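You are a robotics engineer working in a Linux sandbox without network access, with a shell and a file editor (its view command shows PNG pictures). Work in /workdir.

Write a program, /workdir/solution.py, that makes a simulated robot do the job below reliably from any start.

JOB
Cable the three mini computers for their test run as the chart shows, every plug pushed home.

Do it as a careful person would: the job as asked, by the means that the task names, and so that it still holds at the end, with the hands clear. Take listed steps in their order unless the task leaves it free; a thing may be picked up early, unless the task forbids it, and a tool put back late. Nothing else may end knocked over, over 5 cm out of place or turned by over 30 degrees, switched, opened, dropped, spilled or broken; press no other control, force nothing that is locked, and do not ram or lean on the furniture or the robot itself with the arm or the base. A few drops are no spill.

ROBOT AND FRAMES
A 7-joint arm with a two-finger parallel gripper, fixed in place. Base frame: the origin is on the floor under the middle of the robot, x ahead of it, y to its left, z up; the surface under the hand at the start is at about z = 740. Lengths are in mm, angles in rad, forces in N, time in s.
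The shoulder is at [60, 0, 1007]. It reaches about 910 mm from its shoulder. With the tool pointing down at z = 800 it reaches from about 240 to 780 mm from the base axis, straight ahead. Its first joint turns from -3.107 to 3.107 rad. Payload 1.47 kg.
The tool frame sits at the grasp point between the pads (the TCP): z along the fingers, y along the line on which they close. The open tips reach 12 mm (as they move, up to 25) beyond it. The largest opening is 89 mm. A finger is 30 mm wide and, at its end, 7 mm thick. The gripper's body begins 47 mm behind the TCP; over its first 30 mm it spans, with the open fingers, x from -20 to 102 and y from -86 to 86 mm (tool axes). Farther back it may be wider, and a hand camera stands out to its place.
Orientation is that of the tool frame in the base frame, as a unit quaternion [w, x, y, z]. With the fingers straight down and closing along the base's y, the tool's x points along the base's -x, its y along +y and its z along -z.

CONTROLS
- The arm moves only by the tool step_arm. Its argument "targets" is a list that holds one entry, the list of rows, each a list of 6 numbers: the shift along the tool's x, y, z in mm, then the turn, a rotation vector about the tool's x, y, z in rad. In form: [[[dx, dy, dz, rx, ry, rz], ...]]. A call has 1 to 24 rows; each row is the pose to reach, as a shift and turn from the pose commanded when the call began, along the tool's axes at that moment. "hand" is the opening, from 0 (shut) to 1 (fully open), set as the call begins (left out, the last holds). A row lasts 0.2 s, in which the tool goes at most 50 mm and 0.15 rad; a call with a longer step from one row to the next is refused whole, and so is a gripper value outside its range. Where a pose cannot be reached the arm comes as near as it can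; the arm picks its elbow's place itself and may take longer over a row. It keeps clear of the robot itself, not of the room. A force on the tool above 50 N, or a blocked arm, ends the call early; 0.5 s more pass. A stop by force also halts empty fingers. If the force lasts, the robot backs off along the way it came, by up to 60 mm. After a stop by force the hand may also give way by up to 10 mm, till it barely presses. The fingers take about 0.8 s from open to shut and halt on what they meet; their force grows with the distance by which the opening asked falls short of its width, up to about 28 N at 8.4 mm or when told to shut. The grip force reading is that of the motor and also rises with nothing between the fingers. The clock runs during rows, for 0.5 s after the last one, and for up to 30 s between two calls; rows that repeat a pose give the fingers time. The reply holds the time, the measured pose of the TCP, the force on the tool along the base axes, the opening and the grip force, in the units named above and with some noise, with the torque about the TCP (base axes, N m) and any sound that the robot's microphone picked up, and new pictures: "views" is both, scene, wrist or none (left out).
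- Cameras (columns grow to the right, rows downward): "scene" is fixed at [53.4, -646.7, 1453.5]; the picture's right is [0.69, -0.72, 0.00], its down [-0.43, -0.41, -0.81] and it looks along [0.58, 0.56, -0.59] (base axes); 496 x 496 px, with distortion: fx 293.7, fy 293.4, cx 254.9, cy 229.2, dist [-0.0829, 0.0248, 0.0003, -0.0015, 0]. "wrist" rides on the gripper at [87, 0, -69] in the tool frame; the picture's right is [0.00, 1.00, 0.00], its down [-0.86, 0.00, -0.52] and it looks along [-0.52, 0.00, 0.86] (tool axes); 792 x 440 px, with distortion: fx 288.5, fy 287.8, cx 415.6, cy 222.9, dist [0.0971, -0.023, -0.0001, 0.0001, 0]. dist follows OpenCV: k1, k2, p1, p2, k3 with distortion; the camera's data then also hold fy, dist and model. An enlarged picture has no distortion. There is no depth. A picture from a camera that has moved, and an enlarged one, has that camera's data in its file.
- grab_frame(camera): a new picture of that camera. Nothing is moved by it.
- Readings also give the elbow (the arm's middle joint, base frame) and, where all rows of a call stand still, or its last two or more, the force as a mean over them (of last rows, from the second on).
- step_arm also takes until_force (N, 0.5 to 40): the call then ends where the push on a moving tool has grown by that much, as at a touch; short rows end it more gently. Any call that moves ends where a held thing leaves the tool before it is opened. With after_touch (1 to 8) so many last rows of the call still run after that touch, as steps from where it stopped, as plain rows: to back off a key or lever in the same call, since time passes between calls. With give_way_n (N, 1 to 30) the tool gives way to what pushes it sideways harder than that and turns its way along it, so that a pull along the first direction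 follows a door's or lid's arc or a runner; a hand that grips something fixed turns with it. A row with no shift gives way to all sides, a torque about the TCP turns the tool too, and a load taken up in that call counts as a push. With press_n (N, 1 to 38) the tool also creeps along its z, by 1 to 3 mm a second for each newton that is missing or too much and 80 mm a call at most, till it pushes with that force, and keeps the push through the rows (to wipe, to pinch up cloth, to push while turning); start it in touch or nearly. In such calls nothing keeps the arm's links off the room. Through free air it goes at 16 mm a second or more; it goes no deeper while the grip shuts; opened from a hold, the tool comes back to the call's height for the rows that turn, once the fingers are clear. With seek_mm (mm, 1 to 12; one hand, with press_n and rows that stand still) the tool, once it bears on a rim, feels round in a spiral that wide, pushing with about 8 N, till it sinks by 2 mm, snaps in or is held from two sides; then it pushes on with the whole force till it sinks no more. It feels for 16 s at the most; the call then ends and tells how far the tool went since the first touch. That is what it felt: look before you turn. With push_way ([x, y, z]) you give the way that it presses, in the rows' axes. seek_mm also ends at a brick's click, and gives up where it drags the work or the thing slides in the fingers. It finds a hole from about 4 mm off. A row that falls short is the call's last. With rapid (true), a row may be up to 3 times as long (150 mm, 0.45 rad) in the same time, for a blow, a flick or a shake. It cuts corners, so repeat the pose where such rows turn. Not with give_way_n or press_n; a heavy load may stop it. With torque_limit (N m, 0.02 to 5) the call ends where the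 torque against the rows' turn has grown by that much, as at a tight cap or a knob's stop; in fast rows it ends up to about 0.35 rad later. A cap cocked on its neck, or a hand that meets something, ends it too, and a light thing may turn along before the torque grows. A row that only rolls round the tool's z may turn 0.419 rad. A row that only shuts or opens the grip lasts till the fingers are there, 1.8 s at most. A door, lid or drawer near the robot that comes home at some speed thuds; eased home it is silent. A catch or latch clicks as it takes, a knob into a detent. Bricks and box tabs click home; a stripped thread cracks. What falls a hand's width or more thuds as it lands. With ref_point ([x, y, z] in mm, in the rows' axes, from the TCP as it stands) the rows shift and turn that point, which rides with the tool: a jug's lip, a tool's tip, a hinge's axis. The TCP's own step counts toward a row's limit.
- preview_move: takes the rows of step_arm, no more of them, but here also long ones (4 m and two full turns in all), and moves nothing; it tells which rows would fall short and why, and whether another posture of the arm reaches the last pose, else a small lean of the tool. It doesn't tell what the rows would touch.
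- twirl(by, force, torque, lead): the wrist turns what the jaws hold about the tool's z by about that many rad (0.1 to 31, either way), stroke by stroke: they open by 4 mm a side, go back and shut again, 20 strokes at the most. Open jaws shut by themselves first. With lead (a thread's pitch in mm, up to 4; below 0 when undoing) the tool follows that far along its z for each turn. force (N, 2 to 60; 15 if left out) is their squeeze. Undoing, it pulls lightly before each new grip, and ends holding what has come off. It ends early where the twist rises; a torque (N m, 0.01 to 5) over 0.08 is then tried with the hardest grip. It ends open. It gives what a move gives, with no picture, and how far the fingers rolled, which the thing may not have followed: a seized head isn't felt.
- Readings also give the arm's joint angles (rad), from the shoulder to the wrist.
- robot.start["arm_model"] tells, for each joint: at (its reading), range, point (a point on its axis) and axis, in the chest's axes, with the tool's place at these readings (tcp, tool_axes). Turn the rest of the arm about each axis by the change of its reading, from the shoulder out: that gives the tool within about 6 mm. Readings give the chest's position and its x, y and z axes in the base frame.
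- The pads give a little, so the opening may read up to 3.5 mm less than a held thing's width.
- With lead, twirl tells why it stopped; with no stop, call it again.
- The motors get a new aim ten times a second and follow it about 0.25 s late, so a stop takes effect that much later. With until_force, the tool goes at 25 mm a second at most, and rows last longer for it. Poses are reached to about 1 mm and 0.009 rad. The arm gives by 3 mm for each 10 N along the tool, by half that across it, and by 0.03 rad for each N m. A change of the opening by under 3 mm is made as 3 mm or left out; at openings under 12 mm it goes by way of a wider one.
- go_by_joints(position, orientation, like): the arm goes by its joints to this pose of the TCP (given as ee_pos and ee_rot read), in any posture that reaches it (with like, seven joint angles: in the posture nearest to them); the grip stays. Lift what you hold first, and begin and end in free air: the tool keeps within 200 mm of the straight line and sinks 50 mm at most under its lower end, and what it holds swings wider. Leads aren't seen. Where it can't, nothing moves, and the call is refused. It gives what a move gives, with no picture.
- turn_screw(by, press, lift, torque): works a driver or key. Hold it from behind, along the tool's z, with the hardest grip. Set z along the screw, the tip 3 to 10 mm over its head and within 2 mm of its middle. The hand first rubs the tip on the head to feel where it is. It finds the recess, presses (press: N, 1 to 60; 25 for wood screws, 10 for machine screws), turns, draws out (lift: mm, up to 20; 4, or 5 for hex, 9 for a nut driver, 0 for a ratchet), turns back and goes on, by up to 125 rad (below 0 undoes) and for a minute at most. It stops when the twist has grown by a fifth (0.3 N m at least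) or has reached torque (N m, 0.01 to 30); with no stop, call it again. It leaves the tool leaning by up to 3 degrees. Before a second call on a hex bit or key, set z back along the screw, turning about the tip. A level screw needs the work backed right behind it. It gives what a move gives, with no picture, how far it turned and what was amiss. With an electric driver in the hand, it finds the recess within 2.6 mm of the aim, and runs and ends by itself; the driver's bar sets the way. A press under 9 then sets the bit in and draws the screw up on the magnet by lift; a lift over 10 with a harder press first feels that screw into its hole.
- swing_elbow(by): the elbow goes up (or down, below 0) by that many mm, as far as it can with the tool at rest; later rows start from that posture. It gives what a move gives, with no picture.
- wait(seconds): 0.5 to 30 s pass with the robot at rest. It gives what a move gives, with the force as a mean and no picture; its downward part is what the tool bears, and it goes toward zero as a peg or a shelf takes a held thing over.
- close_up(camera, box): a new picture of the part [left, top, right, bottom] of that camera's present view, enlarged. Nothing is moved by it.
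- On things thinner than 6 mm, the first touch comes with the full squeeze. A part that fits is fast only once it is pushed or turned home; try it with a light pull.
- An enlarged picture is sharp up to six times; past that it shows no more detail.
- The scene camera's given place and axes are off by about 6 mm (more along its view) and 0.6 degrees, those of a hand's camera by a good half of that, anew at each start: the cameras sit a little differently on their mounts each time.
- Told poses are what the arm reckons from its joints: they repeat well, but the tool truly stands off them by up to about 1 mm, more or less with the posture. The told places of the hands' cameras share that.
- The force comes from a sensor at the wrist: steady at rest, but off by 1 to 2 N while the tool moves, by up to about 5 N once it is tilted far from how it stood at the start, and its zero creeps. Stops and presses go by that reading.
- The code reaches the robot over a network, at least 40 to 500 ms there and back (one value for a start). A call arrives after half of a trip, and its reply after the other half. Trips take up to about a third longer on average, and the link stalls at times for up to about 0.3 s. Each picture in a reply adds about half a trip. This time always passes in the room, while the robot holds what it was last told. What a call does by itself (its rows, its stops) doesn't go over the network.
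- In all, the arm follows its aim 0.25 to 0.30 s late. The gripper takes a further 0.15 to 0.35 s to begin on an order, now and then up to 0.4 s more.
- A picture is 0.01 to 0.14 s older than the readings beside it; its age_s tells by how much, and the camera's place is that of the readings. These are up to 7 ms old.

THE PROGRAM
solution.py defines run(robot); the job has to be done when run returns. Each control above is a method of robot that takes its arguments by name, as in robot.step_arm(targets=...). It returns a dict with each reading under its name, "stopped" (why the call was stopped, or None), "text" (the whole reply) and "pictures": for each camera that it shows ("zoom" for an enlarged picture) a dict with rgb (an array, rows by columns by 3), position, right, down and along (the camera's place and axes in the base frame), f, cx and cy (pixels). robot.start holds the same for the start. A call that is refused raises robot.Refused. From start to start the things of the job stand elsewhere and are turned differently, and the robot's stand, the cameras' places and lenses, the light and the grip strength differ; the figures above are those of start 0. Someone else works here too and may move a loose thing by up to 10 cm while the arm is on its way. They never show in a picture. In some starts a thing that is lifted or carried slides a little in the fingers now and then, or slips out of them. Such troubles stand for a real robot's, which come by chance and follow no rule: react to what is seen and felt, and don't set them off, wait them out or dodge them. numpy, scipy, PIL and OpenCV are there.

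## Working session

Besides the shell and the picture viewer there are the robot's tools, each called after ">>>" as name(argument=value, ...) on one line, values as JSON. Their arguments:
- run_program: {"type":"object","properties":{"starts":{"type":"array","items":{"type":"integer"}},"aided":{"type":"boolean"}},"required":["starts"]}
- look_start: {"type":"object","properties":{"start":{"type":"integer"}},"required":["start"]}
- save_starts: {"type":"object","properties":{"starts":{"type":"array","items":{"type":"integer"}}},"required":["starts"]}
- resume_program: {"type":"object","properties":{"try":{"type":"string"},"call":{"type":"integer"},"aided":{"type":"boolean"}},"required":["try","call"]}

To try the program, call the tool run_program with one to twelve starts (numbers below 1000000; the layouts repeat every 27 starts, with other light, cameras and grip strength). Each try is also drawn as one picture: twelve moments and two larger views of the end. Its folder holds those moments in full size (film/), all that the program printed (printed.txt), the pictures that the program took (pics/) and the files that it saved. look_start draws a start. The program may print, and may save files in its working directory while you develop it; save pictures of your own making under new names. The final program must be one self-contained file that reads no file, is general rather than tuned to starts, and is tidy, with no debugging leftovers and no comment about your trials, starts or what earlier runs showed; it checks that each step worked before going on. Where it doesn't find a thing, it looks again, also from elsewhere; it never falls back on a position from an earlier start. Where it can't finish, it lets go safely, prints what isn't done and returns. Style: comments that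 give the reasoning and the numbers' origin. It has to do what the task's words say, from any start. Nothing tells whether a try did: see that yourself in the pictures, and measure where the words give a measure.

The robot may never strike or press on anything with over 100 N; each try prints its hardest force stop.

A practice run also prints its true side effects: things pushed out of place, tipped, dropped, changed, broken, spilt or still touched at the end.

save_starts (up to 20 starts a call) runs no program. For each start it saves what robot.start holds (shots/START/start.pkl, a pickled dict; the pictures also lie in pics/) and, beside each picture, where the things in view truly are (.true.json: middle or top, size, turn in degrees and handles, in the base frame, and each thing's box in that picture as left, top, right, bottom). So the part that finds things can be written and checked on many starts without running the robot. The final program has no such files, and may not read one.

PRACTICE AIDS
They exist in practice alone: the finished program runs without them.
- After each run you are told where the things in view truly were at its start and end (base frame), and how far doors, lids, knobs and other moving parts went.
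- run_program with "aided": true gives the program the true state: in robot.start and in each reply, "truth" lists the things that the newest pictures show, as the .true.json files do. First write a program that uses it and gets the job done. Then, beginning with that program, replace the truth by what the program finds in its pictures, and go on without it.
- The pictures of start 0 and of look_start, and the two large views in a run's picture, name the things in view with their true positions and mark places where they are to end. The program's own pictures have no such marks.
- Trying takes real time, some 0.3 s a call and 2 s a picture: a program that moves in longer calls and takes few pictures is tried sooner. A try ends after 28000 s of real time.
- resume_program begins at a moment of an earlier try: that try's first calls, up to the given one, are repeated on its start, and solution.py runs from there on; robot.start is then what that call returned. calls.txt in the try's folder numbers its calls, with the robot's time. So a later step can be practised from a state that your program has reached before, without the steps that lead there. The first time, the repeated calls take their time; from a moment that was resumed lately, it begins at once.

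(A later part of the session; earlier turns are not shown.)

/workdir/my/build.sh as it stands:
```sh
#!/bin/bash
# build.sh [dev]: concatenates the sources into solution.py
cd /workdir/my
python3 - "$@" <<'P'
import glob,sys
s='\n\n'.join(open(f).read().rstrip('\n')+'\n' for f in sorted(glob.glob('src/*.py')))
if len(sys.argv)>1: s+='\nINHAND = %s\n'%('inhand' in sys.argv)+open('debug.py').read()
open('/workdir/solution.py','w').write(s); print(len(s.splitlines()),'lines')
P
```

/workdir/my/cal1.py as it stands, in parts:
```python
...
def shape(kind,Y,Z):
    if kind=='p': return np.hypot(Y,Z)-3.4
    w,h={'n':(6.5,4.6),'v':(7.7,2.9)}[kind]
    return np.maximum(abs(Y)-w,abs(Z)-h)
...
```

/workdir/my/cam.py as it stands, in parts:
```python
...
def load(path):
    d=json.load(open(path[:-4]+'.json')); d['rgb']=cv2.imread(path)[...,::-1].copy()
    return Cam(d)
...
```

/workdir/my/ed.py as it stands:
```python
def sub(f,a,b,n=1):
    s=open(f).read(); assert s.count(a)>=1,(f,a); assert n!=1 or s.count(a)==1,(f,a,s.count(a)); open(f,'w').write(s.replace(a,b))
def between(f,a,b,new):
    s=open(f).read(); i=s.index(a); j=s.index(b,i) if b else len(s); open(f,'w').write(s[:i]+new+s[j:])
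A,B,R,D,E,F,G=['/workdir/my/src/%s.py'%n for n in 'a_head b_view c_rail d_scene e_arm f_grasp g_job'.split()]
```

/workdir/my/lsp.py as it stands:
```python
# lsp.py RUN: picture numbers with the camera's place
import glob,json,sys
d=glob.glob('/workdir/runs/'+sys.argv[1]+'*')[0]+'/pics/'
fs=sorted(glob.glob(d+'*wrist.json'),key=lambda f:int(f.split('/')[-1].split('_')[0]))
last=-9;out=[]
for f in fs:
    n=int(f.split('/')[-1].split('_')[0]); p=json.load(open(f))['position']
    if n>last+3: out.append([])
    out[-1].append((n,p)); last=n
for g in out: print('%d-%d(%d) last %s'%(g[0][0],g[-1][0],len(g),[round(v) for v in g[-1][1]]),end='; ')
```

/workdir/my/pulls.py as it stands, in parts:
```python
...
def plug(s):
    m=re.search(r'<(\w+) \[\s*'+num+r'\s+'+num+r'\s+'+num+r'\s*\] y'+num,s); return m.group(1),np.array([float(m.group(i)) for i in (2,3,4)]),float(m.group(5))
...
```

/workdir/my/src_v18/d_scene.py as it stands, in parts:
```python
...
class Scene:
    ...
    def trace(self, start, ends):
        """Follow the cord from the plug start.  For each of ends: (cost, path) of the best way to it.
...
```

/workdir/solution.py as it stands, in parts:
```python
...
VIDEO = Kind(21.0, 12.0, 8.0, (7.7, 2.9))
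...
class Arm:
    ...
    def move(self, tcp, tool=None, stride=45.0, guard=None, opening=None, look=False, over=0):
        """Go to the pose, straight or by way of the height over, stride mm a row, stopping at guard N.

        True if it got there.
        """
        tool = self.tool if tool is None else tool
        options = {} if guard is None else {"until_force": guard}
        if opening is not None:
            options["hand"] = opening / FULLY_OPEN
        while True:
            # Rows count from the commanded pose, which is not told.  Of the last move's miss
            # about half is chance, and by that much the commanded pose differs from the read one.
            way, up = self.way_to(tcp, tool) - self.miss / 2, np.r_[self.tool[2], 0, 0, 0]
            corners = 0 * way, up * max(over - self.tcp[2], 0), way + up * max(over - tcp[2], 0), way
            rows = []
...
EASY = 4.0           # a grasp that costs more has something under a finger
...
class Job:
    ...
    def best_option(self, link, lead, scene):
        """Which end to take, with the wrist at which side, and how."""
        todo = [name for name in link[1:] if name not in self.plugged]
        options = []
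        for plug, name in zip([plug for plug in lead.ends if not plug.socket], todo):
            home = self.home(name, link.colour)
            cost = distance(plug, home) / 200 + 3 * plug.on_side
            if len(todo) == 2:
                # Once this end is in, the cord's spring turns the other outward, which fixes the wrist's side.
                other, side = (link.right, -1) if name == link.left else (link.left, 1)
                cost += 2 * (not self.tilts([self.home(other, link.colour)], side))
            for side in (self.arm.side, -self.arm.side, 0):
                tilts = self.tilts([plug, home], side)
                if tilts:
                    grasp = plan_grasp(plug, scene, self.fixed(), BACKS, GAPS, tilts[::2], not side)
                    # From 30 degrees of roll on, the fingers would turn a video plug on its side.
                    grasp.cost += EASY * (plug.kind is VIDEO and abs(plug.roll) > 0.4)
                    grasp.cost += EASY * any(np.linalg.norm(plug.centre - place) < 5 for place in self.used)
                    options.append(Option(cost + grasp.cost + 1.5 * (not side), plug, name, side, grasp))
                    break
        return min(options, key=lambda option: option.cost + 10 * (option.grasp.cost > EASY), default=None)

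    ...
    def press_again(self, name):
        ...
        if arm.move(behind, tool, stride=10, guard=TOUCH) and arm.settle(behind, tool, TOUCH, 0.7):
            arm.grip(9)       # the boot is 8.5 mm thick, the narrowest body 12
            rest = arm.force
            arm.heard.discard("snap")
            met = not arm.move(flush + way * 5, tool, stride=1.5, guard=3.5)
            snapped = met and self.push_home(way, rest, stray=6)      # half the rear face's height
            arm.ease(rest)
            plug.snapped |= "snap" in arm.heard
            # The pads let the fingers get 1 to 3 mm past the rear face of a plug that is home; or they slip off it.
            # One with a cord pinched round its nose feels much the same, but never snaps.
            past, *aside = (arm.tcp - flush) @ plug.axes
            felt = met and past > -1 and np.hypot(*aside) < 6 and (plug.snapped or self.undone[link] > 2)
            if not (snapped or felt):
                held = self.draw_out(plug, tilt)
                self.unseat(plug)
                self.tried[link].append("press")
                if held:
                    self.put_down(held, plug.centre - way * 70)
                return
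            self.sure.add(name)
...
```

```bash
cd /workdir/my; cp final_v17.py ../solution.py; cd ../runs; show(){ awk -v a=$2 -v b=$3 '/^ +#/{k=substr($1,2)+0} k>=a && k<=b' $1/trace.txt | grep -v '^ *\[' | sed 's/ j .*REACH/ REACH/; s/ j [-0-9.]* [-0-9.]*//; s/^ *//; s/ step//; s/until_force/uf/; s/stopped in row.*changed.*/STOP/' | cut -c1-150; }; echo == 190; show 042_start190 296 340; echo == 185; show 042_start185 512 550
```

```text
== 190
#296 798s {'hand': np.float64(0.35)} [525.1, 379.1, 849.1] F [-0.5, -0.4, 0.4] op 31.3  
#297 801s {'uf': 5.0} [553.5, 381.8, 782.2] F [-0.5, -0.3, 0.4] op 31.3  
#298 803s {'uf': 5.0} [569.2, 398.0, 782.5] F [-1.2, -1.6, 0.3] op 30.8  
#299 806s {'uf': 4} [575.9, 399.7, 769.0] F [-1.8, -2.1, 1.2] op 30.8  
#300 807s {'hand': 0.0} [576.0, 400.1, 769.4] F [-0.5, 0.0, 0.8] op 20.7  
#301 808s {'uf': 5.0} [575.8, 399.7, 774.6] F [-0.6, -0.3, 0.0] op 20.7  
#302 810s {'uf': 5.0} [559.1, 382.8, 775.2] F [-0.4, -0.4, 0.0] op 20.7  
take(<yellow [599.9 402.6 745.9] y6 p0 r-0 s0.81 >, <grasp c2.9 b14 (5, 5) t0.40  e[-17. -17.]>) -> (<yellow [599.9 402.6 745.9] y6 p0 r-0 s0.81 >, [-
#303 814s {'uf': 5.0} [559.1, 382.7, 854.1] F [-0.6, -0.4, 0.0] op 20.7  
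pick((4.66, <yellow [599.9 402.6 745.9] y6 p0 r-0 s0.81 >, GREEN VIDEO, -1, <grasp c2.9 b14 (5, 5) t0.40  e[-17. -17.]>), scene) -> (<yellow [599.9 40
#304 827s {'uf': 5.0} [573.5, 58.3, 849.0] F [-0.8, -0.1, 0.2] op 20.7  
#305 830s {'uf': 5.0} [574.2, 58.2, 810.8] F [-0.8, 0.0, 0.4] op 20.7  
#306 831s {'uf': 5.0} [573.0, 57.6, 812.0] F [-0.6, -0.1, 0.5] op 20.7  
#307 832s {'uf': 5.0} [573.5, 58.0, 811.3] F [-0.6, -0.2, 0.2] op 20.7  
#308 834s {'uf': 3.5} [579.0, 58.8, 811.4] F [-0.5, 0.1, 0.4] op 20.7  STOP
#309 835s {} [580.4, 58.8, 812.0] F [-6.1, 0.7, 0.1] op 20.7  
#310 837s {} [582.5, 59.4, 812.8] F [-10.9, 0.3, 0.0] op 20.7  
#311 838s {} [583.8, 59.2, 813.6] F [-15.2, 0.1, 1.4] op 20.7  
#312 840s {} [583.4, 60.3, 813.8] F [-1.1, -5.6, -1.7] op 20.7  
#313 842s {} [583.2, 59.8, 813.6] F [-1.5, -2.7, 0.2] op 20.7  
is_caught([-0.6 -0.2  0.2]) -> True [0.0s]
enter([583.8  58.1 812.1], [[-0.9 -0.   0.4]
#314 844s {} [583.6, 59.6, 814.0] F [-11.4, -1.1, 3.5] op 20.7  
#315 845s {} [584.3, 59.4, 815.1] F [-17.7, -0.4, 0.9] op 20.7  
#316 847s {} [587.2, 59.4, 817.5] F [-21.9, 0.3, 2.6] op 21.2  
push_home([1. 0. 0.], [-0.6 -0.2  0.2]) -> False [0.0s]
#317 849s {} [586.7, 59.4, 816.9] F [-2.9, 1.3, -3.3] op 21.2  
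#318 850s {} [586.4, 59.5, 816.5] F [-3.8, -0.3, 0.8] op 21.2  
#319 852s {} [586.3, 59.7, 815.9] F [2.1, 0.1, 0.1] op 21.2  
#320 853s {} [586.2, 60.0, 815.7] F [2.4, -5.8, -1.9] op 21.2  
#321 855s {} [586.1, 59.7, 815.5] F [-2.7, -2.2, 1.2] op 21.2  
#322 856s {} [586.1, 59.5, 815.4] F [-3.3, -0.2, 0.1] op 21.2  
is_caught([-0.6 -0.2  0.2]) -> True [0.0s]
insert((<yellow [599.9 402.6 745.9] y6 p0 r-0 s0.81 >, [-12.4  -0.   31.3], 0.40, False), GREEN VIDEO) -> True [0.1s]
#323 858s {'hand': 0.33} [586.2, 59.6, 815.5] F [-0.6, -0.3, 0.3] op 28.8  
#324 860s {'uf': 5.0} [580.3, 59.5, 859.2] F [-0.6, -0.3, 0.2] op 28.8  
#325 862s {'hand': 1.0} [379.8, 60.6, 999.5] F [-0.7, -0.5, 0.4] op 88.8  
#326 864s go_b {} [379.9, 80.1, 1000.0] F [-0.5, -0.3, 0.4] op 88.8  
#327 866s {'hand': 0.31} [572.3, 57.5, 856.9] F [-0.3, -0.4, 0.2] op 27.6  
#328 869s {'uf': 5.0} [571.7, 57.8, 807.0] F [-0.5, -0.1, 0.6] op 27.6  
#329 870s {'uf': 5.0} [571.8, 57.8, 807.2] F [-0.8, 0.0, 0.6] op 27.6  
#330 871s {'uf': 5.0} [573.1, 57.9, 808.4] F [-0.7, -0.3, 0.6] op 27.6  
#331 872s {'hand': 0.1} [573.0, 58.3, 808.4] F [-0.8, 0.7, 0.6] op 9.7  
#332 874s {'uf': 3.5} [577.7, 57.7, 807.1] F [-2.8, 0.4, 1.6] op 9.7  STOP
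#333 876s {} [584.0, 57.3, 811.8] F [-0.5, -0.2, 0.7] op 9.7  
#334 878s {} [589.2, 56.7, 814.6] F [-0.4, -0.2, 0.2] op 9.7  
push_home([1. 0. 0.], [-0.8  0.7  0.6]) -> False [0.0s]
#335 879s {'hand': np.float64(0.33)} [589.2, 56.7, 814.7] F [-0.5, -0.1, 0.3] op 28.3  
#336 881s {'uf': 5.0} [606.6, 58.3, 804.6] F [-0.7, -0.5, 0.3] op 28.3  
#337 883s {'hand': 0.0} [606.3, 58.4, 804.4] F [-0.6, -0.4, 0.3] op 0.0  
#338 885s {'hand': np.float64(0.33)} [606.3, 58.4, 804.4] F [-0.7, -0.4, 0.4] op 28.8  
#339 888s {'uf': 5.0} [600.6, 58.3, 858.9] F [-0.3, -0.5, 0.4] op 28.8  
draw_out(<yellow [615.4  58.1 786.9] y0 p0 r0 s0.90 GREEN VIDEO>, 0.08) -> None [0.0s]
press_again(GREEN VIDEO) -> None [0.1s]
choose() -> (MONITOR VIDEO-GREEN VIDEO, Lead(<yellow [614.7 425.4 786.9] y0 p0 r0 s0.90 MONITOR VIDEO> <yellow [615.4  58.1 786.9] y0 p0 r0 s0.90 > n2
#340 890s {'hand': 1.0} [586.0, 112.4, 879.3] F [-0.3, -0.2, 0.6] op 88.8  
== 185
#512 1465s {'hand': 0.0} [541.4, 369.4, 768.4] F [-0.2, 0.5, 0.9] op 20.8  
take(<yellow [552.1 375.1 745.8] y28 p-0 r-0 s0.92 >, <grasp c0.5 b6 (5, 5) t0.24  e[0. 0.]>) -> (<yellow [552.1 375.1 745.8] y28 p-0 r-0 s0.92 >, [-6
#513 1469s {'uf': 5.0} [541.2, 369.5, 847.2] F [-0.3, 0.5, 0.7] op 20.8  
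pick((1.14, <yellow [552.1 375.1 745.8] y28 p-0 r-0 s0.92 >, MONITOR VIDEO, -1, <grasp c0.5 b6 (5, 5) t0.24  e[0. 0.]>), scene) -> (<yellow [552.1 375
#514 1474s {'uf': 5.0} [637.3, 426.1, 848.8] F [0.0, 0.2, 0.7] op 20.8  
#515 1477s {'uf': 5.0} [635.4, 426.1, 810.3] F [0.1, 0.4, 0.5] op 20.8  
#516 1480s {'uf': 3.5} [645.8, 426.6, 810.7] F [-0.3, 0.2, 1.2] op 20.8  STOP
#517 1481s {} [647.9, 425.7, 811.0] F [-6.0, 1.5, -0.1] op 20.8  
#518 1483s {} [649.8, 425.1, 811.7] F [-11.8, 2.2, -0.6] op 20.8  
#519 1484s {} [650.3, 425.1, 811.7] F [-14.5, 1.1, 0.5] op 20.8  
enter([645.6 426.2 810.5], [[-1.  -0.   0.2]
#520 1486s {} [651.1, 424.7, 812.1] F [-21.4, 2.0, -0.8] op 20.8  
#521 1488s {} [653.7, 424.3, 812.0] F [-25.2, 3.5, -1.1] op 20.8  
#522 1489s {} [653.8, 424.4, 812.0] F [-33.6, 0.8, 0.1] op 20.8  
#523 1490s {} [654.6, 424.7, 811.8] F [-37.9, 1.6, 0.0] op 20.8  
push_home([1. 0. 0.], [0.1 0.4 0.5]) -> False [0.0s]
#524 1494s {} [654.5, 425.6, 810.5] F [-2.4, -2.0, 1.4] op 20.8   heard: snap
#525 1495s {} [654.5, 425.5, 810.4] F [-1.0, -1.9, 1.1] op 20.8  
#526 1497s {} [654.5, 425.8, 810.5] F [2.0, -4.2, -1.2] op 20.8  
#527 1498s {} [654.4, 425.5, 810.4] F [-0.8, -1.5, 2.5] op 20.8  
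is_caught([0.1 0.4 0.5]) -> True [0.0s]
insert((<yellow [552.1 375.1 745.8] y28 p-0 r-0 s0.92 >, [-6.6 -0.  24.8], 0.24, False), MONITOR VIDEO) -> True [0.0s]
#528 1500s {'hand': 0.33} [654.7, 425.2, 809.4] F [-0.1, 0.5, 0.6] op 28.8  
#529 1503s {'uf': 5.0} [648.4, 425.5, 859.8] F [0.0, 0.1, 0.5] op 28.8  
#530 1506s {'hand': 1.0} [380.3, 149.8, 1000.5] F [-0.2, 0.3, 0.6] op 88.8  
#531 1507s go_b {} [380.3, 79.6, 1000.1] F [-0.3, 0.4, 0.5] op 88.8  
#532 1511s {'hand': 0.31} [618.1, 427.3, 853.5] F [0.1, 0.5, 0.4] op 27.5  
#533 1513s {'uf': 5.0} [619.3, 427.1, 805.2] F [-0.1, 0.2, 0.9] op 27.5  
#534 1514s {'uf': 5.0} [620.6, 427.0, 805.6] F [-0.1, 0.6, 0.7] op 27.5  
#535 1516s {'uf': 5.0} [620.7, 426.1, 805.6] F [-0.2, 0.6, 0.7] op 27.5  
#536 1517s {'hand': 0.1} [620.6, 426.1, 805.7] F [0.0, 0.3, 0.6] op 9.6  
#537 1520s {'uf': 3.5} [630.6, 426.5, 805.3] F [-0.9, 0.2, 0.4] op 9.6  STOP
#538 1522s {} [631.2, 424.9, 805.2] F [-8.7, 1.4, 0.0] op 9.6  
#539 1524s {} [632.0, 425.1, 804.7] F [-15.4, 0.5, -1.6] op 9.6  
#540 1525s {} [632.3, 425.0, 803.5] F [-22.2, 2.2, -0.2] op 9.6  
#541 1527s {} [632.6, 425.0, 803.7] F [-28.0, 2.9, -0.6] op 9.6  
#542 1528s {} [633.0, 425.3, 803.7] F [-36.1, 1.4, -0.5] op 9.6  
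#543 1530s {} [633.1, 425.3, 803.9] F [-40.2, 0.9, 1.0] op 9.6  
push_home([1. 0. 0.], [0.  0.3 0.6]) -> False [0.0s]
#544 1534s {} [631.5, 426.0, 802.3] F [-7.4, -3.6, 2.2] op 8.3  
#545 1536s {} [630.2, 427.7, 801.8] F [-0.3, -0.1, 1.4] op 12.5  
#546 1537s {'hand': np.float64(0.33)} [630.3, 427.6, 801.5] F [-0.1, 0.2, 1.1] op 28.8  
#547 1540s {'uf': 5.0} [655.4, 425.9, 806.4] F [0.1, 0.3, 0.7] op 28.8  
#548 1541s {'hand': 0.0} [655.3, 425.5, 806.8] F [-0.8, -2.4, 1.1] op 20.8  
#549 1544s {'uf': 39} [624.3, 426.5, 807.0] F [0.1, 0.4, 0.6] op 21.1   heard: pop
draw_out(<yellow [665.9 426.2 786.8] y0 p0 r0 s0.90 MONITOR VIDEO>, 0.24) -> (<yellow [665.9 426.2 786.8] y0 p0 r0 s0.90 MONITOR VIDEO>, [-5.7  0.6 21
#550 1547s {'uf': 5.0} [585.3, 425.9, 828.0] F [-0.2, 0.2, 0.5] op 21.1  
```

```bash
cd /workdir/my; cat > drift3.py <<'E'
import sys,io,contextlib,collections
with contextlib.redirect_stdout(io.StringIO()): exec(open('drift.py').read())
T=collections.defaultdict(lambda:[0,0])
for r in rows:
    m=re.match(r'(\w+) b(\d+) .* t(\S+) (\S*)',r[8]); k={'yel':'VID','bla':'POW'}.get(m[1],'NET')
    t=T[k,int(m[2]),m[3],'sh'*('shallow' in m[4])]; t[0]+=r[3]; t[1]+=1
for k in sorted(T): print(*k,'%d/%d'%tuple(T[k]),end=' | ')
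E
python3 drift3.py 011 014 02 03 04
```

```text
NET 6 0.08  421/430 | NET 6 0.08 sh 3/6 | NET 6 0.24  26/33 | NET 6 0.32  27/33 | NET 6 0.40  10/12 | NET 10 0.08  3/3 | NET 10 0.24  2/2 | NET 10 0.40  8/9 | NET 14 0.08  1/1 | NET 14 0.24  3/3 | NET 14 0.32  0/1 | NET 14 0.40  2/2 | NET 18 0.08  1/1 | NET 18 0.40  0/1 | NET 21 0.08  1/1 | NET 21 0.24  1/1 | NET 21 0.32  1/1 | NET 21 0.40  2/3 | POW 6 0.08  402/414 | POW 6 0.08 sh 6/6 | POW 6 0.16  4/4 | POW 6 0.24  28/29 | POW 6 0.24 sh 0/1 | POW 6 0.32  47/50 | POW 6 0.40  12/14 | POW 10 0.08  3/3 | POW 10 0.08 sh 2/2 | POW 10 0.24  1/1 | POW 10 0.32  3/3 | POW 10 0.40  4/4 | POW 14 0.08  1/1 | POW 14 0.40  1/1 | POW 18 0.32  0/1 | POW 18 0.40  1/2 | POW 21 0.24  0/1 | POW 21 0.24 sh 0/1 | POW 21 0.40  1/3 | VID 6 0.08  141/145 | VID 6 0.08 sh 1/3 | VID 6 0.24  8/13 | VID 6 0.32  8/8 | VID 6 0.32 sh 0/1 | VID 6 0.40  5/6 | VID 10 0.40  2/3 | VID 14 0.40  2/8 | VID 18 0.08  3/4 | VID 18 0.08 sh 0/1 | 
```

```bash
cd /workdir/my; python3 st.py 042_start131 90 400 | cut -c1-170; python3 lsp.py 042_start131 | tail -8
```

```text
94 ALL 6 leads
94 == NETWORK 2-GREEN NET
102 near <green [602 166 746] y10 s0> <green [609 125 746] y9 s0> n79
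102   opt  (0.98, <green [602 166 746] y10 s0>, NETWORK 2, -1, <grasp c0 b6 (5, 5) t0 e[0 0]>)
107   take <green [602 166 746] y10 s0>, <grasp c0 b6 (5, 5) t0 e[0 0]> 
119   insert  True
121 == NETWORK 2-GREEN NET
127 near <NETWORK 2> <green [618 127 746] y-37 s0> n79
127   opt  (0.51, <green [618 127 746] y-37 s0>, GREEN NET, -1, <grasp c0 b6 (5, 5) t0 e[0 0]>)
132   take <green [618 127 746] y-37 s0>, <grasp c0 b6 (5, 5) t0 e[0 0]> 
143   insert  True
145 == NETWORK 3-BLUE NET
151 near <blue [528 102 746] y26 s0> <blue [546 65 746] y26 s0> n78
151   opt  (1.28, <blue [528 102 746] y26 s0>, NETWORK 3, -1, <grasp c0 b6 (5, 5) t0 e[0 0]>)
156   take <blue [528 102 746] y26 s0>, <grasp c0 b6 (5, 5) t0 e[0 0]> 
167   insert  True
169 == NETWORK 3-BLUE NET
175 near <NETWORK 3> <blue [579 70 746] y-58 s0> n78
175   opt  (0.86, <blue [579 70 746] y-58 s0>, BLUE NET, -1, <grasp c0 b6 (5, 5) t0 e[0 0]>)
180   take <blue [579 70 746] y-58 s0>, <grasp c0 b6 (5, 5) t0 e[0 0]> 
191   insert  True
193 == MONITOR VIDEO-GREEN VIDEO
199 near <yellow [588 435 750] y54 s0 SIDE> <yellow [621 404 750] y33 s0 SIDE> n2
199   opt  (5.57, <yellow [588 435 750] y54 s0 SIDE>, MONITOR VIDEO, 0, <grasp c0 b6 (5, 5) t0 FLIP e[0 0]>)
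207   take <yellow [588 435 750] y53 s0 SIDE>, <grasp c0 b6 (5, 5) t0 FLIP e[0 0]> 
208   insert  False
215   put_down  None
231 ALL 4 leads
231 == MONITOR VIDEO-GREEN VIDEO
239 near <yellow [529 429 746] y76 s0> <yellow [588 398 746] y43 s0> n87
239   opt  (5.12, <yellow [529 429 746] y76 s0>, MONITOR VIDEO, 0, <grasp c2 b6 (5, 5) t0 FLIP e[-0 -36]>)
249   take <yellow [530 429 746] y76 s0>, <grasp c2 b6 (5, 5) t0 FLIP e[-0 -36]> 
259   insert  True
261 == MONITOR VIDEO-GREEN VIDEO
269 near <MONITOR VIDEO> <yellow [659 409 749] y17 s0> n87
269   opt  (26.77, <yellow [659 409 749] y17 s0>, GREEN VIDEO, -1, <grasp c25 b14 (6, 2) t0 e[-25 -25]>)
277   take <yellow [621 396 755] y17 s0>, <grasp c2 b0 (5, 10) t0 e[-8 -8]> 
284   pull_out  True
284 == MONITOR VIDEO-GREEN VIDEO
290 near <MONITOR VIDEO> <yellow [613 385 746] y5 s0> n87
290   opt  (4.86, <yellow [613 385 746] y5 s0>, GREEN VIDEO, -1, <grasp c3 b6 (2.5, 2.5) t0 e[24 0]>)
298   take <yellow [612 385 746] y3 s0>, <grasp c3 b6 (2.5, 2.5) t0 e[24 0]> 
323   insert  True
339   draw_out  None
339   press_again  None
339 == MONITOR VIDEO-GREEN VIDEO
345 near <MONITOR VIDEO> <yellow [616 51 746] y-78 s0> n2
345   opt  (24.14, <yellow [616 51 746] y-78 s0>, GREEN VIDEO, -1, <grasp c23 b6 (6, 2) t0 e[-0 -24]>)
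350   take <yellow [546 189 773] y-76 s0>, <grasp c0 b0 (5, 10) t0 e[0 0]> 
354   pull_out  True
354 == MONITOR VIDEO-GREEN VIDEO
360 near <MONITOR VIDEO> <yellow [444 155 746] y-91 s0> n86
360   opt  (2.88, <yellow [444 155 746] y-91 s0>, GREEN VIDEO, -1, <grasp c1 b6 (5, 5) t0 e[36 0]>)
368   take <yellow [444 155 746] y-91 s0>, <grasp c1 b6 (5, 5) t0 e[36 0]> 
386   insert  True
0-20(13) last [336, -60, 968]; 25-50(18) last [438, 288, 908]; 77-84(7) last [520, 272, 908]; 108-114(6) last [344, 73, 969]; 118-125(6) last [344, -69, 967]; 129-136(7) last [496, 151, 909]; 157-164(7) last [533, 192, 908]; 184-191(7) last [432, 57, 908]; 211-217(7) last [522, 162, 908]; 237-246(7) last [598, 452, 940]; 263-290(19) last [531, 415, 940]; 314-320(7) last [482, 347, 887]; 336-342(7) last [504, 374, 895]; 394-400(7) last [516, 285, 918]; 410-416(7) last [482, 262, 908]; 445-450(6) last [344, 73, 968]; 454-466(13) last [433, -71, 909]; 489-497(7) last [546, 18, 942]; 519-542(19) last [418, -165, 908]; 568-574(7) last [488, -167, 909]; 594-617(19) last [383, -267, 908]; 635-641(7) last [505, -157, 895]; 649-655(7) last [457, -223, 909]; 665-671(7) last [438, -226, 908]; 694-712(14) last [480, -291, 968]; 
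```

```bash
cd /workdir/runs; cat > ../my/show.sh <<'E'
#!/bin/bash
# show.sh RUN a b: raw trace lines
awk -v a=$2 -v b=$3 '/^ +#/{k=substr($1,2)+0} k>=a && k<=b' /workdir/runs/$1/trace.txt | grep -v '^ *\[' | sed 's/ j .*REACH/ REACH/; s/ j [-0-9.]* [-0-9.]*//; s/^ *//; s/ step//; s/until_force/uf/; s/stopped in row.*changed.*/STOP/' | cut -c1-120
E
chmod +x ../my/show.sh; ../my/show.sh 042_start131 252 260; ../my/show.sh 042_start131 302 335; cat ../my/mp.py
```

```text
#252 714s {'uf': 5.0} [633.0, 425.6, 811.5] F [0.3, 0.8, -0.7] op 21.1  
#253 717s {'uf': 3.5} [642.8, 425.0, 810.2] F [-0.4, 0.6, -1.6] op 21.1  STOP
#254 718s {} [645.1, 423.9, 809.9] F [-4.9, 1.7, -3.2] op 21.1  
#255 720s {} [647.4, 424.3, 810.3] F [-10.3, 3.1, -1.3] op 21.1  
#256 721s {} [647.9, 424.0, 810.5] F [-12.3, 3.1, -2.5] op 21.1  
#257 723s {} [651.8, 424.1, 810.4] F [-10.4, 3.5, -2.0] op 21.1   heard: snap
enter([644.  424.6 811.5], [[ 0.9 -0.   0.3]
#258 724s {} [652.6, 424.2, 810.8] F [-16.2, 1.9, -0.9] op 21.1  
push_home([ 1. -0. -0.], [ 0.3  0.8 -0.7]) -> True [0.0s]
#259 726s {} [652.0, 424.5, 810.1] F [-1.2, 0.5, -0.2] op 21.1  
insert((<yellow [530.1 429.8 746.3] y76 p0 r-0 s0.90 >, [ 5.9  0.  26.2], 0.32, True), MONITOR VIDEO) -> True [0.0s]
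#260 728s {'hand': 0.33} [652.2, 424.4, 810.1] F [0.4, 0.8, -0.3] op 28.7  
#302 850s {'uf': 5.0} [635.9, 58.8, 810.9] F [0.4, 1.2, -0.5] op 20.8  
#303 851s {'uf': 5.0} [635.8, 58.8, 810.8] F [0.5, 1.2, -0.5] op 20.8  
#304 852s {'uf': 5.0} [635.0, 58.5, 812.0] F [0.2, 1.1, -0.6] op 20.8  
#305 855s {'uf': 3.5} [646.8, 59.3, 811.7] F [-1.4, 1.0, 1.8] op 20.8  STOP
#306 857s {} [648.4, 58.8, 812.1] F [-4.1, 1.7, -3.1] op 20.8  
#307 858s {} [648.9, 58.5, 812.3] F [-12.6, 1.3, 0.6] op 20.8  
#308 860s {} [648.9, 58.5, 812.7] F [-16.2, 1.1, 0.0] op 20.8  
#309 862s {} [649.2, 59.2, 811.7] F [0.4, -5.3, -3.8] op 20.8  
#310 863s {} [649.0, 58.8, 811.6] F [-2.3, -0.2, 0.4] op 20.8  
is_caught([ 0.2  1.1 -0.6]) -> True [0.0s]
enter([645.3  57.6 811.1], [[-1.   0.   0.2]
#311 865s {} [649.4, 58.7, 812.0] F [-8.6, 0.8, -0.2] op 20.8  
#312 867s {} [650.2, 58.6, 812.6] F [-16.8, 1.0, 0.0] op 20.8  
#313 868s {} [650.7, 58.5, 813.0] F [-24.0, 1.6, -0.3] op 20.8  
#314 870s {} [651.1, 58.3, 813.0] F [-29.2, 1.3, -1.7] op 20.8  
#315 871s {} [651.9, 58.3, 813.5] F [-33.0, 1.1, -0.7] op 20.8  
#316 873s {} [652.9, 58.3, 813.9] F [-32.8, 1.7, -0.3] op 20.8  
#317 874s {} [655.1, 58.3, 814.5] F [-32.6, 1.6, -0.5] op 20.8  
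#318 875s {} [657.4, 58.4, 815.1] F [-30.6, 1.6, -2.5] op 20.8  
push_home([ 1. -0. -0.], [ 0.2  1.1 -0.6]) -> False [0.0s]
#319 878s {} [658.8, 58.6, 815.5] F [-16.1, 0.6, -2.2] op 20.8  
#320 880s {} [658.2, 58.5, 814.9] F [-2.8, 1.3, -0.6] op 20.8  
#321 881s {} [658.1, 58.5, 814.8] F [-0.6, 0.8, -1.0] op 20.8  
#322 883s {} [658.0, 58.8, 814.8] F [1.1, -4.3, -1.3] op 20.8  
#323 884s {} [657.9, 58.6, 814.8] F [0.2, -0.8, 0.9] op 20.8  
is_caught([ 0.2  1.1 -0.6]) -> True [0.0s]
insert((<yellow [612.7 385.6 746.3] y3 p-0 r-0 s0.82 >, [-6.3 -0.  24.8], 0.24, False), GREEN VIDEO) -> True [0.1s]
#324 886s {'hand': 0.33} [657.4, 59.9, 813.9] F [0.3, 1.3, -0.4] op 28.7  
#325 889s {'uf': 5.0} [651.6, 59.5, 859.5] F [0.5, 0.6, -0.9] op 28.7  
#326 891s {'hand': 1.0} [380.1, 58.1, 999.2] F [0.0, 1.3, -0.4] op 88.8  
#327 893s go_b {} [380.6, 79.9, 1000.2] F [0.3, 0.9, -0.4] op 88.8  
#328 895s {'hand': 0.31} [622.6, 55.8, 858.3] F [0.1, 0.9, -0.5] op 28.4  
#329 898s {'uf': 5.0} [623.2, 57.2, 809.1] F [0.3, 1.2, -0.1] op 28.4  
#330 899s {'uf': 5.0} [622.8, 58.3, 809.4] F [0.4, 1.1, -0.1] op 28.4  
#331 900s {'hand': 0.1} [622.7, 58.5, 809.3] F [0.1, 1.7, -0.1] op 8.9  
#332 903s {'uf': 3.5} [629.1, 59.2, 809.2] F [-0.7, 1.0, -0.6] op 8.9  STOP
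#333 904s {} [630.3, 58.4, 810.2] F [-7.1, 2.1, 1.9] op 8.9  
#334 906s {} [639.1, 57.6, 816.1] F [-0.1, 0.9, -0.3] op 8.2  
push_home([ 1. -0. -0.], [ 0.1  1.7 -0.1]) -> False [0.0s]
#335 907s {'hand': np.float64(0.33)} [639.0, 57.6, 816.1] F [-0.1, 0.9, -0.3] op 28.4  
# mp.py RUN scale cols n n ...: montage of wrist pictures
import glob,cv2,numpy as np,sys
d=glob.glob('/workdir/runs/'+sys.argv[1]+'*')[0]+'/pics/'
s=float(sys.argv[2]);c=int(sys.argv[3]);out=[]
for n in sys.argv[4:]:
    im=cv2.resize(cv2.imread(d+'%03d_wrist.png'%int(n)),None,fx=s,fy=s,interpolation=cv2.INTER_AREA); cv2.putText(im,n,(5,20),0,0.7,(0,0,255),2); out.append(im)
while len(out)%c: out.append(out[0]*0)
cv2.imwrite('w.png',np.vstack([np.hstack(out[k:k+c]) for k in range(0,len(out),c)]))
```

```bash
cd /workdir/my; python3 - <<'E'
import glob,json,cv2,numpy as np
out=[]
for run in ('042_start131','042_start185'):
    fs=sorted(glob.glob('/workdir/runs/%s/pics/*_wrist.json'%run))[-14:]
    f=max(fs,key=lambda f:json.load(open(f))['position'][1]); out.append(cv2.imread(f[:-4]+'png'))
cv2.imwrite('w.png',np.hstack(out))
E
```

```text
(no output)
```

View /workdir/my/w.png

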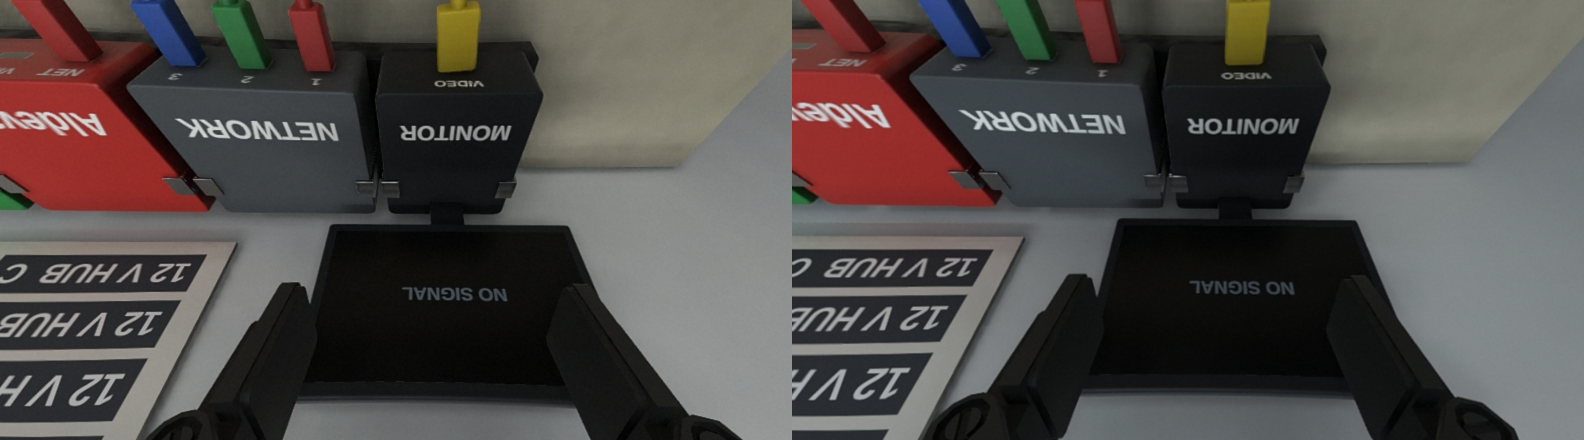

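```bash
cd /workdir/my; python3 - <<'E'
import glob,json,cv2,numpy as np
out=[]
for run in ('042_start185','042_start188'):
    fs=sorted(glob.glob('/workdir/runs/%s/pics/*_wrist.json'%run))[-14:-6]
    g=58 if '185' in run else -91
    f=min(fs,key=lambda f:abs(json.load(open(f))['position'][1]-g-30)); out.append(cv2.imread(f[:-4]+'png')[::-1,::-1])
cv2.imwrite('w.png',np.hstack(out))
E
ls ../runs/042_start188/film | tail -4
```

```text
08_719s.png
09_842s.png
10_984s.png
11_1111s.png
```

View /workdir/my/w.png

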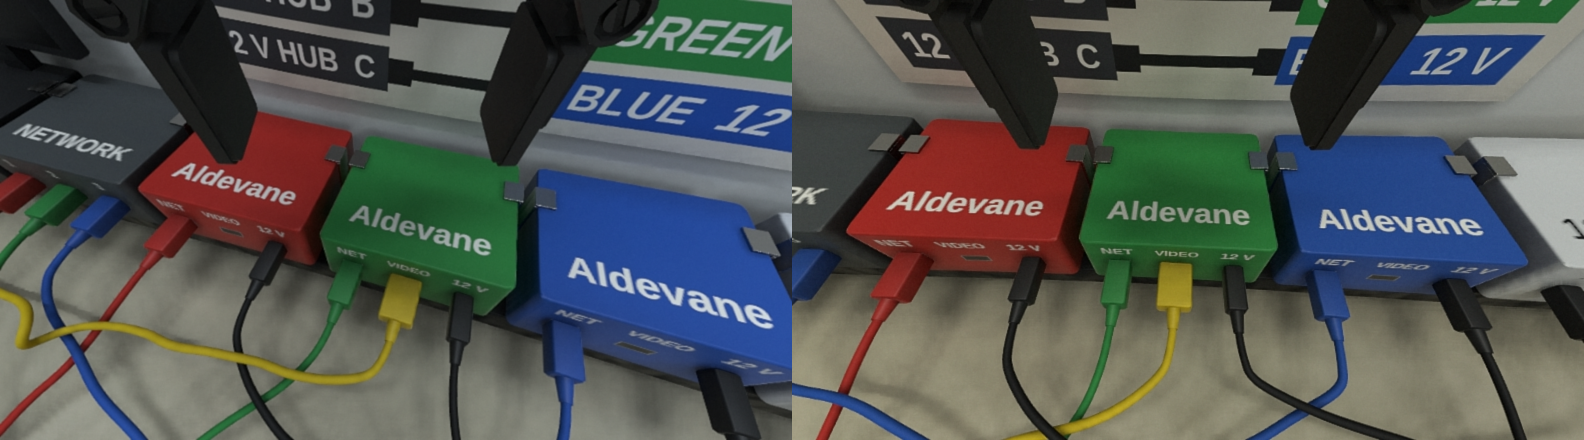

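View /workdir/runs/042_start188/film.png

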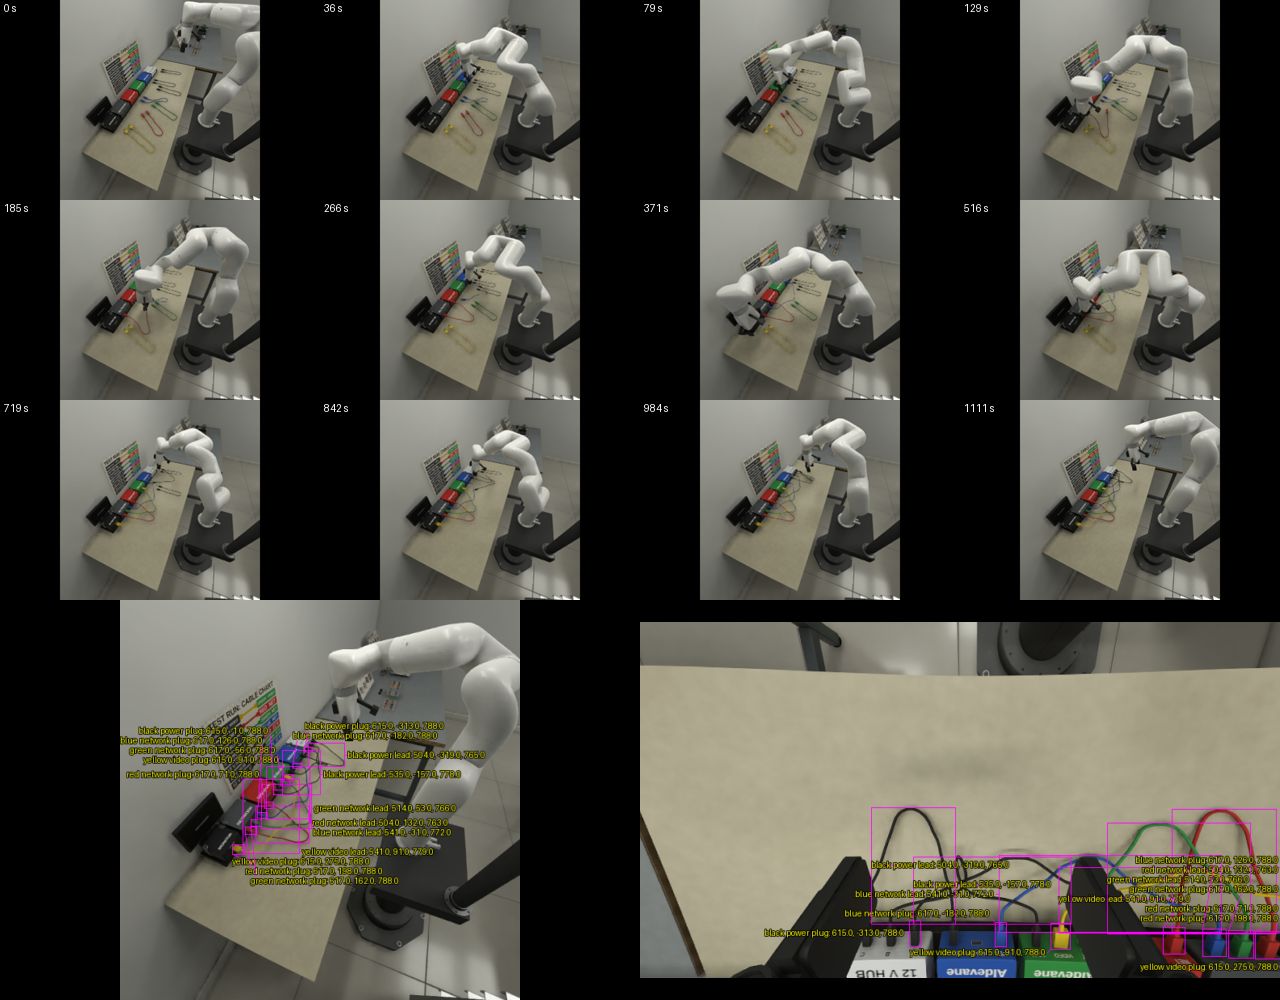

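```bash
cd /workdir/my; ls ../runs/042_start188/pics | head -6; ls ../runs/00[1-6]*/pics/*zoom*.png 2>/dev/null | head -5; python3 - <<'E'
import glob,cv2,numpy as np
z=sorted(glob.glob('/workdir/runs/00[1-6]*/pics/*zoom*.png'))
a=cv2.imread('/workdir/runs/042_start188/pics/001_wrist.png')[::-1,::-1]
ims=[a]+[cv2.resize(i,(int(i.shape[1]*440/i.shape[0]),440)) for i in map(cv2.imread,z[:1])]
cv2.imwrite('w.png',np.hstack(ims))
E
```

```text
000_scene.json
000_scene.png
000_wrist.json
000_wrist.png
003_wrist.json
003_wrist.png[ WARN:0@0.008] global loadsave.cpp:275 findDecoder imread_('/workdir/runs/042_start188/pics/001_wrist.png'): can't open/read file: check file path/integrity
Traceback (most recent call last):
  File "<stdin>", line 3, in <module>
TypeError: 'NoneType' object is not subscriptable
```

View /workdir/my/w.png

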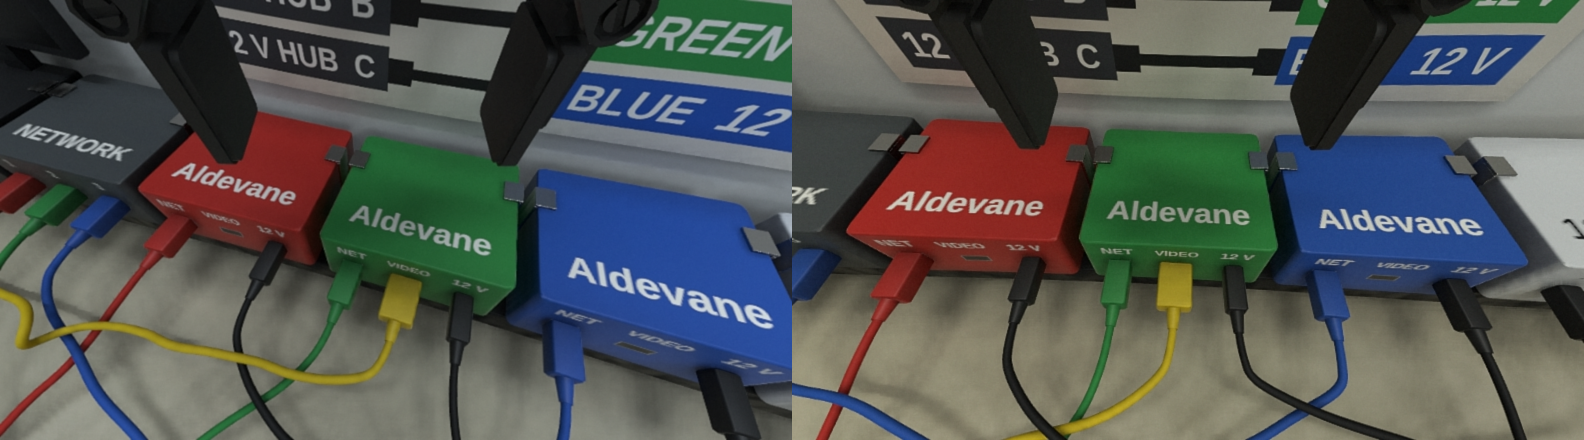

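```bash
cd /workdir/my; python3 - <<'E'
import glob,cv2,numpy as np,json
out=[]
for st,face,g in ((131,680,58),(136,630,58),(188,630,-91),(189,680,-91)):
    d='/workdir/runs/042_start%d/pics/000_scene.'%st; j=json.load(open(d+'json')); im=cv2.imread(d+'png')
    ys,zs=np.meshgrid(np.linspace(g+330,g-330,800),np.linspace(1260,820,440)); P=np.stack([ys*0+face+113,ys,zs],-1)-j['position']
    c=P@np.array([j['right'],j['down'],j['along']]).T
    K=np.array([[j['f'],0,j['cx']],[0,j.get('fy',j['f']),j['cy']],[0,0,1]])
    uv=cv2.projectPoints(c.reshape(-1,3),np.zeros(3),np.zeros(3),K,np.array(j['dist'],float))[0].reshape(440,800,2).astype(np.float32)
    out.append(cv2.remap(im,uv,None,cv2.INTER_CUBIC))
cv2.imwrite('w.png',np.vstack([np.hstack(out[:2]),np.hstack(out[2:])]))
E
```

```text
(no output)
```

View /workdir/my/w.png

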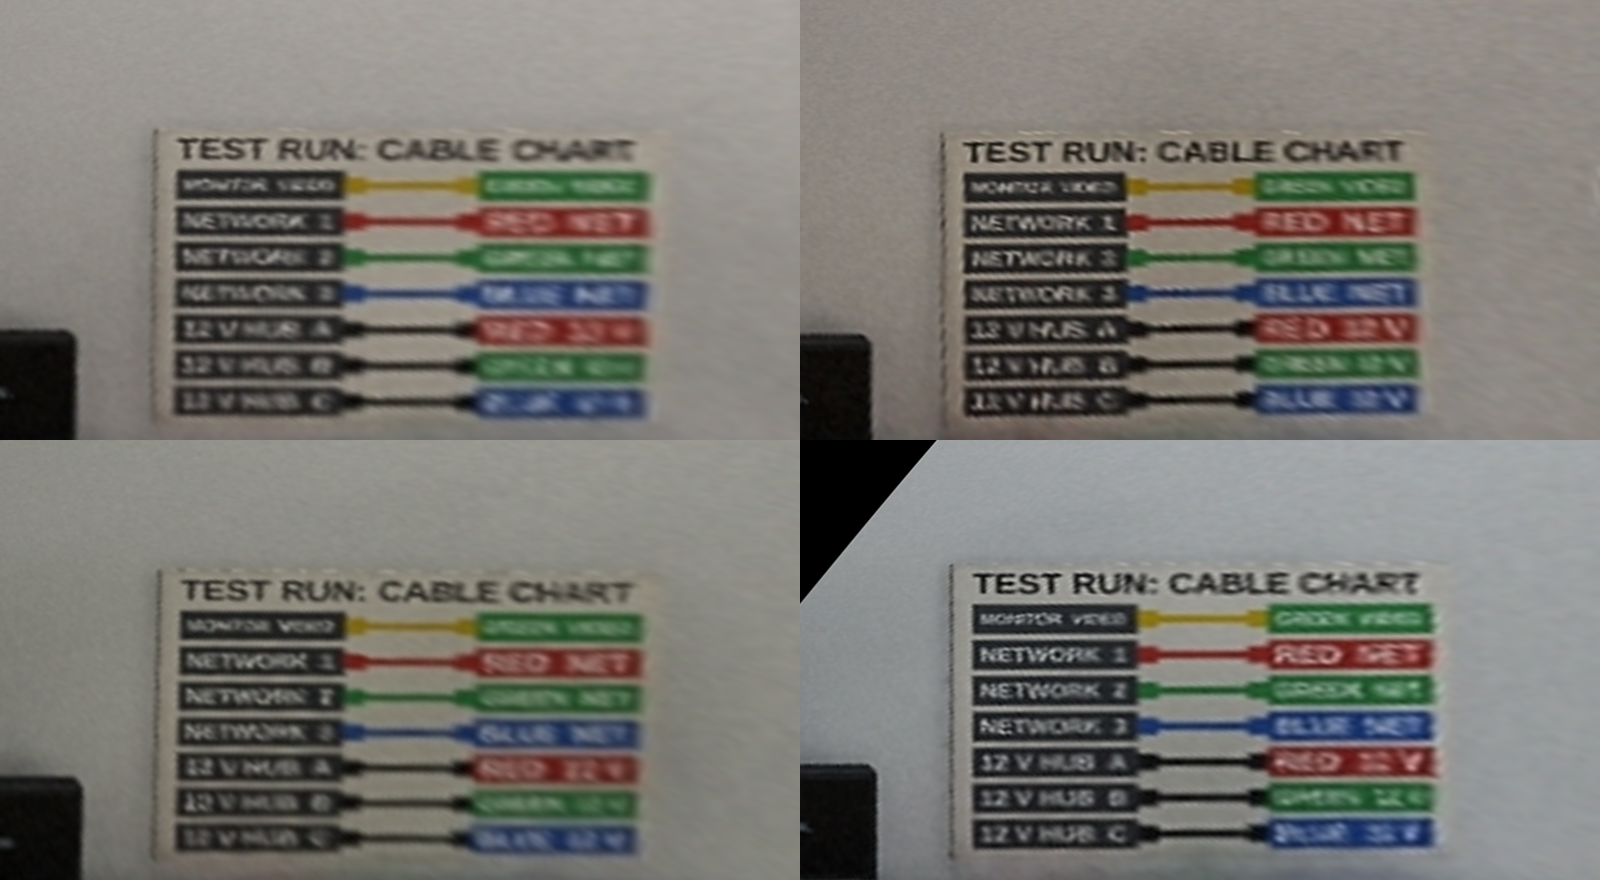

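```bash
cd /workdir/my; cp -r src src_v19; python3 - <<'E'
exec(open('ed.py').read())
sub(G,'''                    grasp.cost += EASY * (plug.kind is VIDEO and abs(plug.roll) > 0.4)
''','''                    # Held by no more than its top or its upper rear corner, it would pivot in them when pushed.
                    weak = grasp.shallow or grasp.back + 20 * grasp.tilt > 20
                    grasp.cost += EASY * (plug.kind is VIDEO and (weak or abs(plug.roll) > 0.4))
''')
sub(G,'''            # The pads let the fingers get 1 to 3 mm past the rear face of a plug that is home; or they slip off it.
''','''            # Unless they slip off it, the fingers now rest within 2.5 mm of where a plug that is home ends.
''')
sub(G,'met and past > -1 and','met and past > -2.5 and')
E
./build.sh dev; echo "STEPS = 50" >> ../solution.py; rm -f ../runs/042_*/log.pkl; awk 'length>120' src/*.py
```

```text
1895 lines
```

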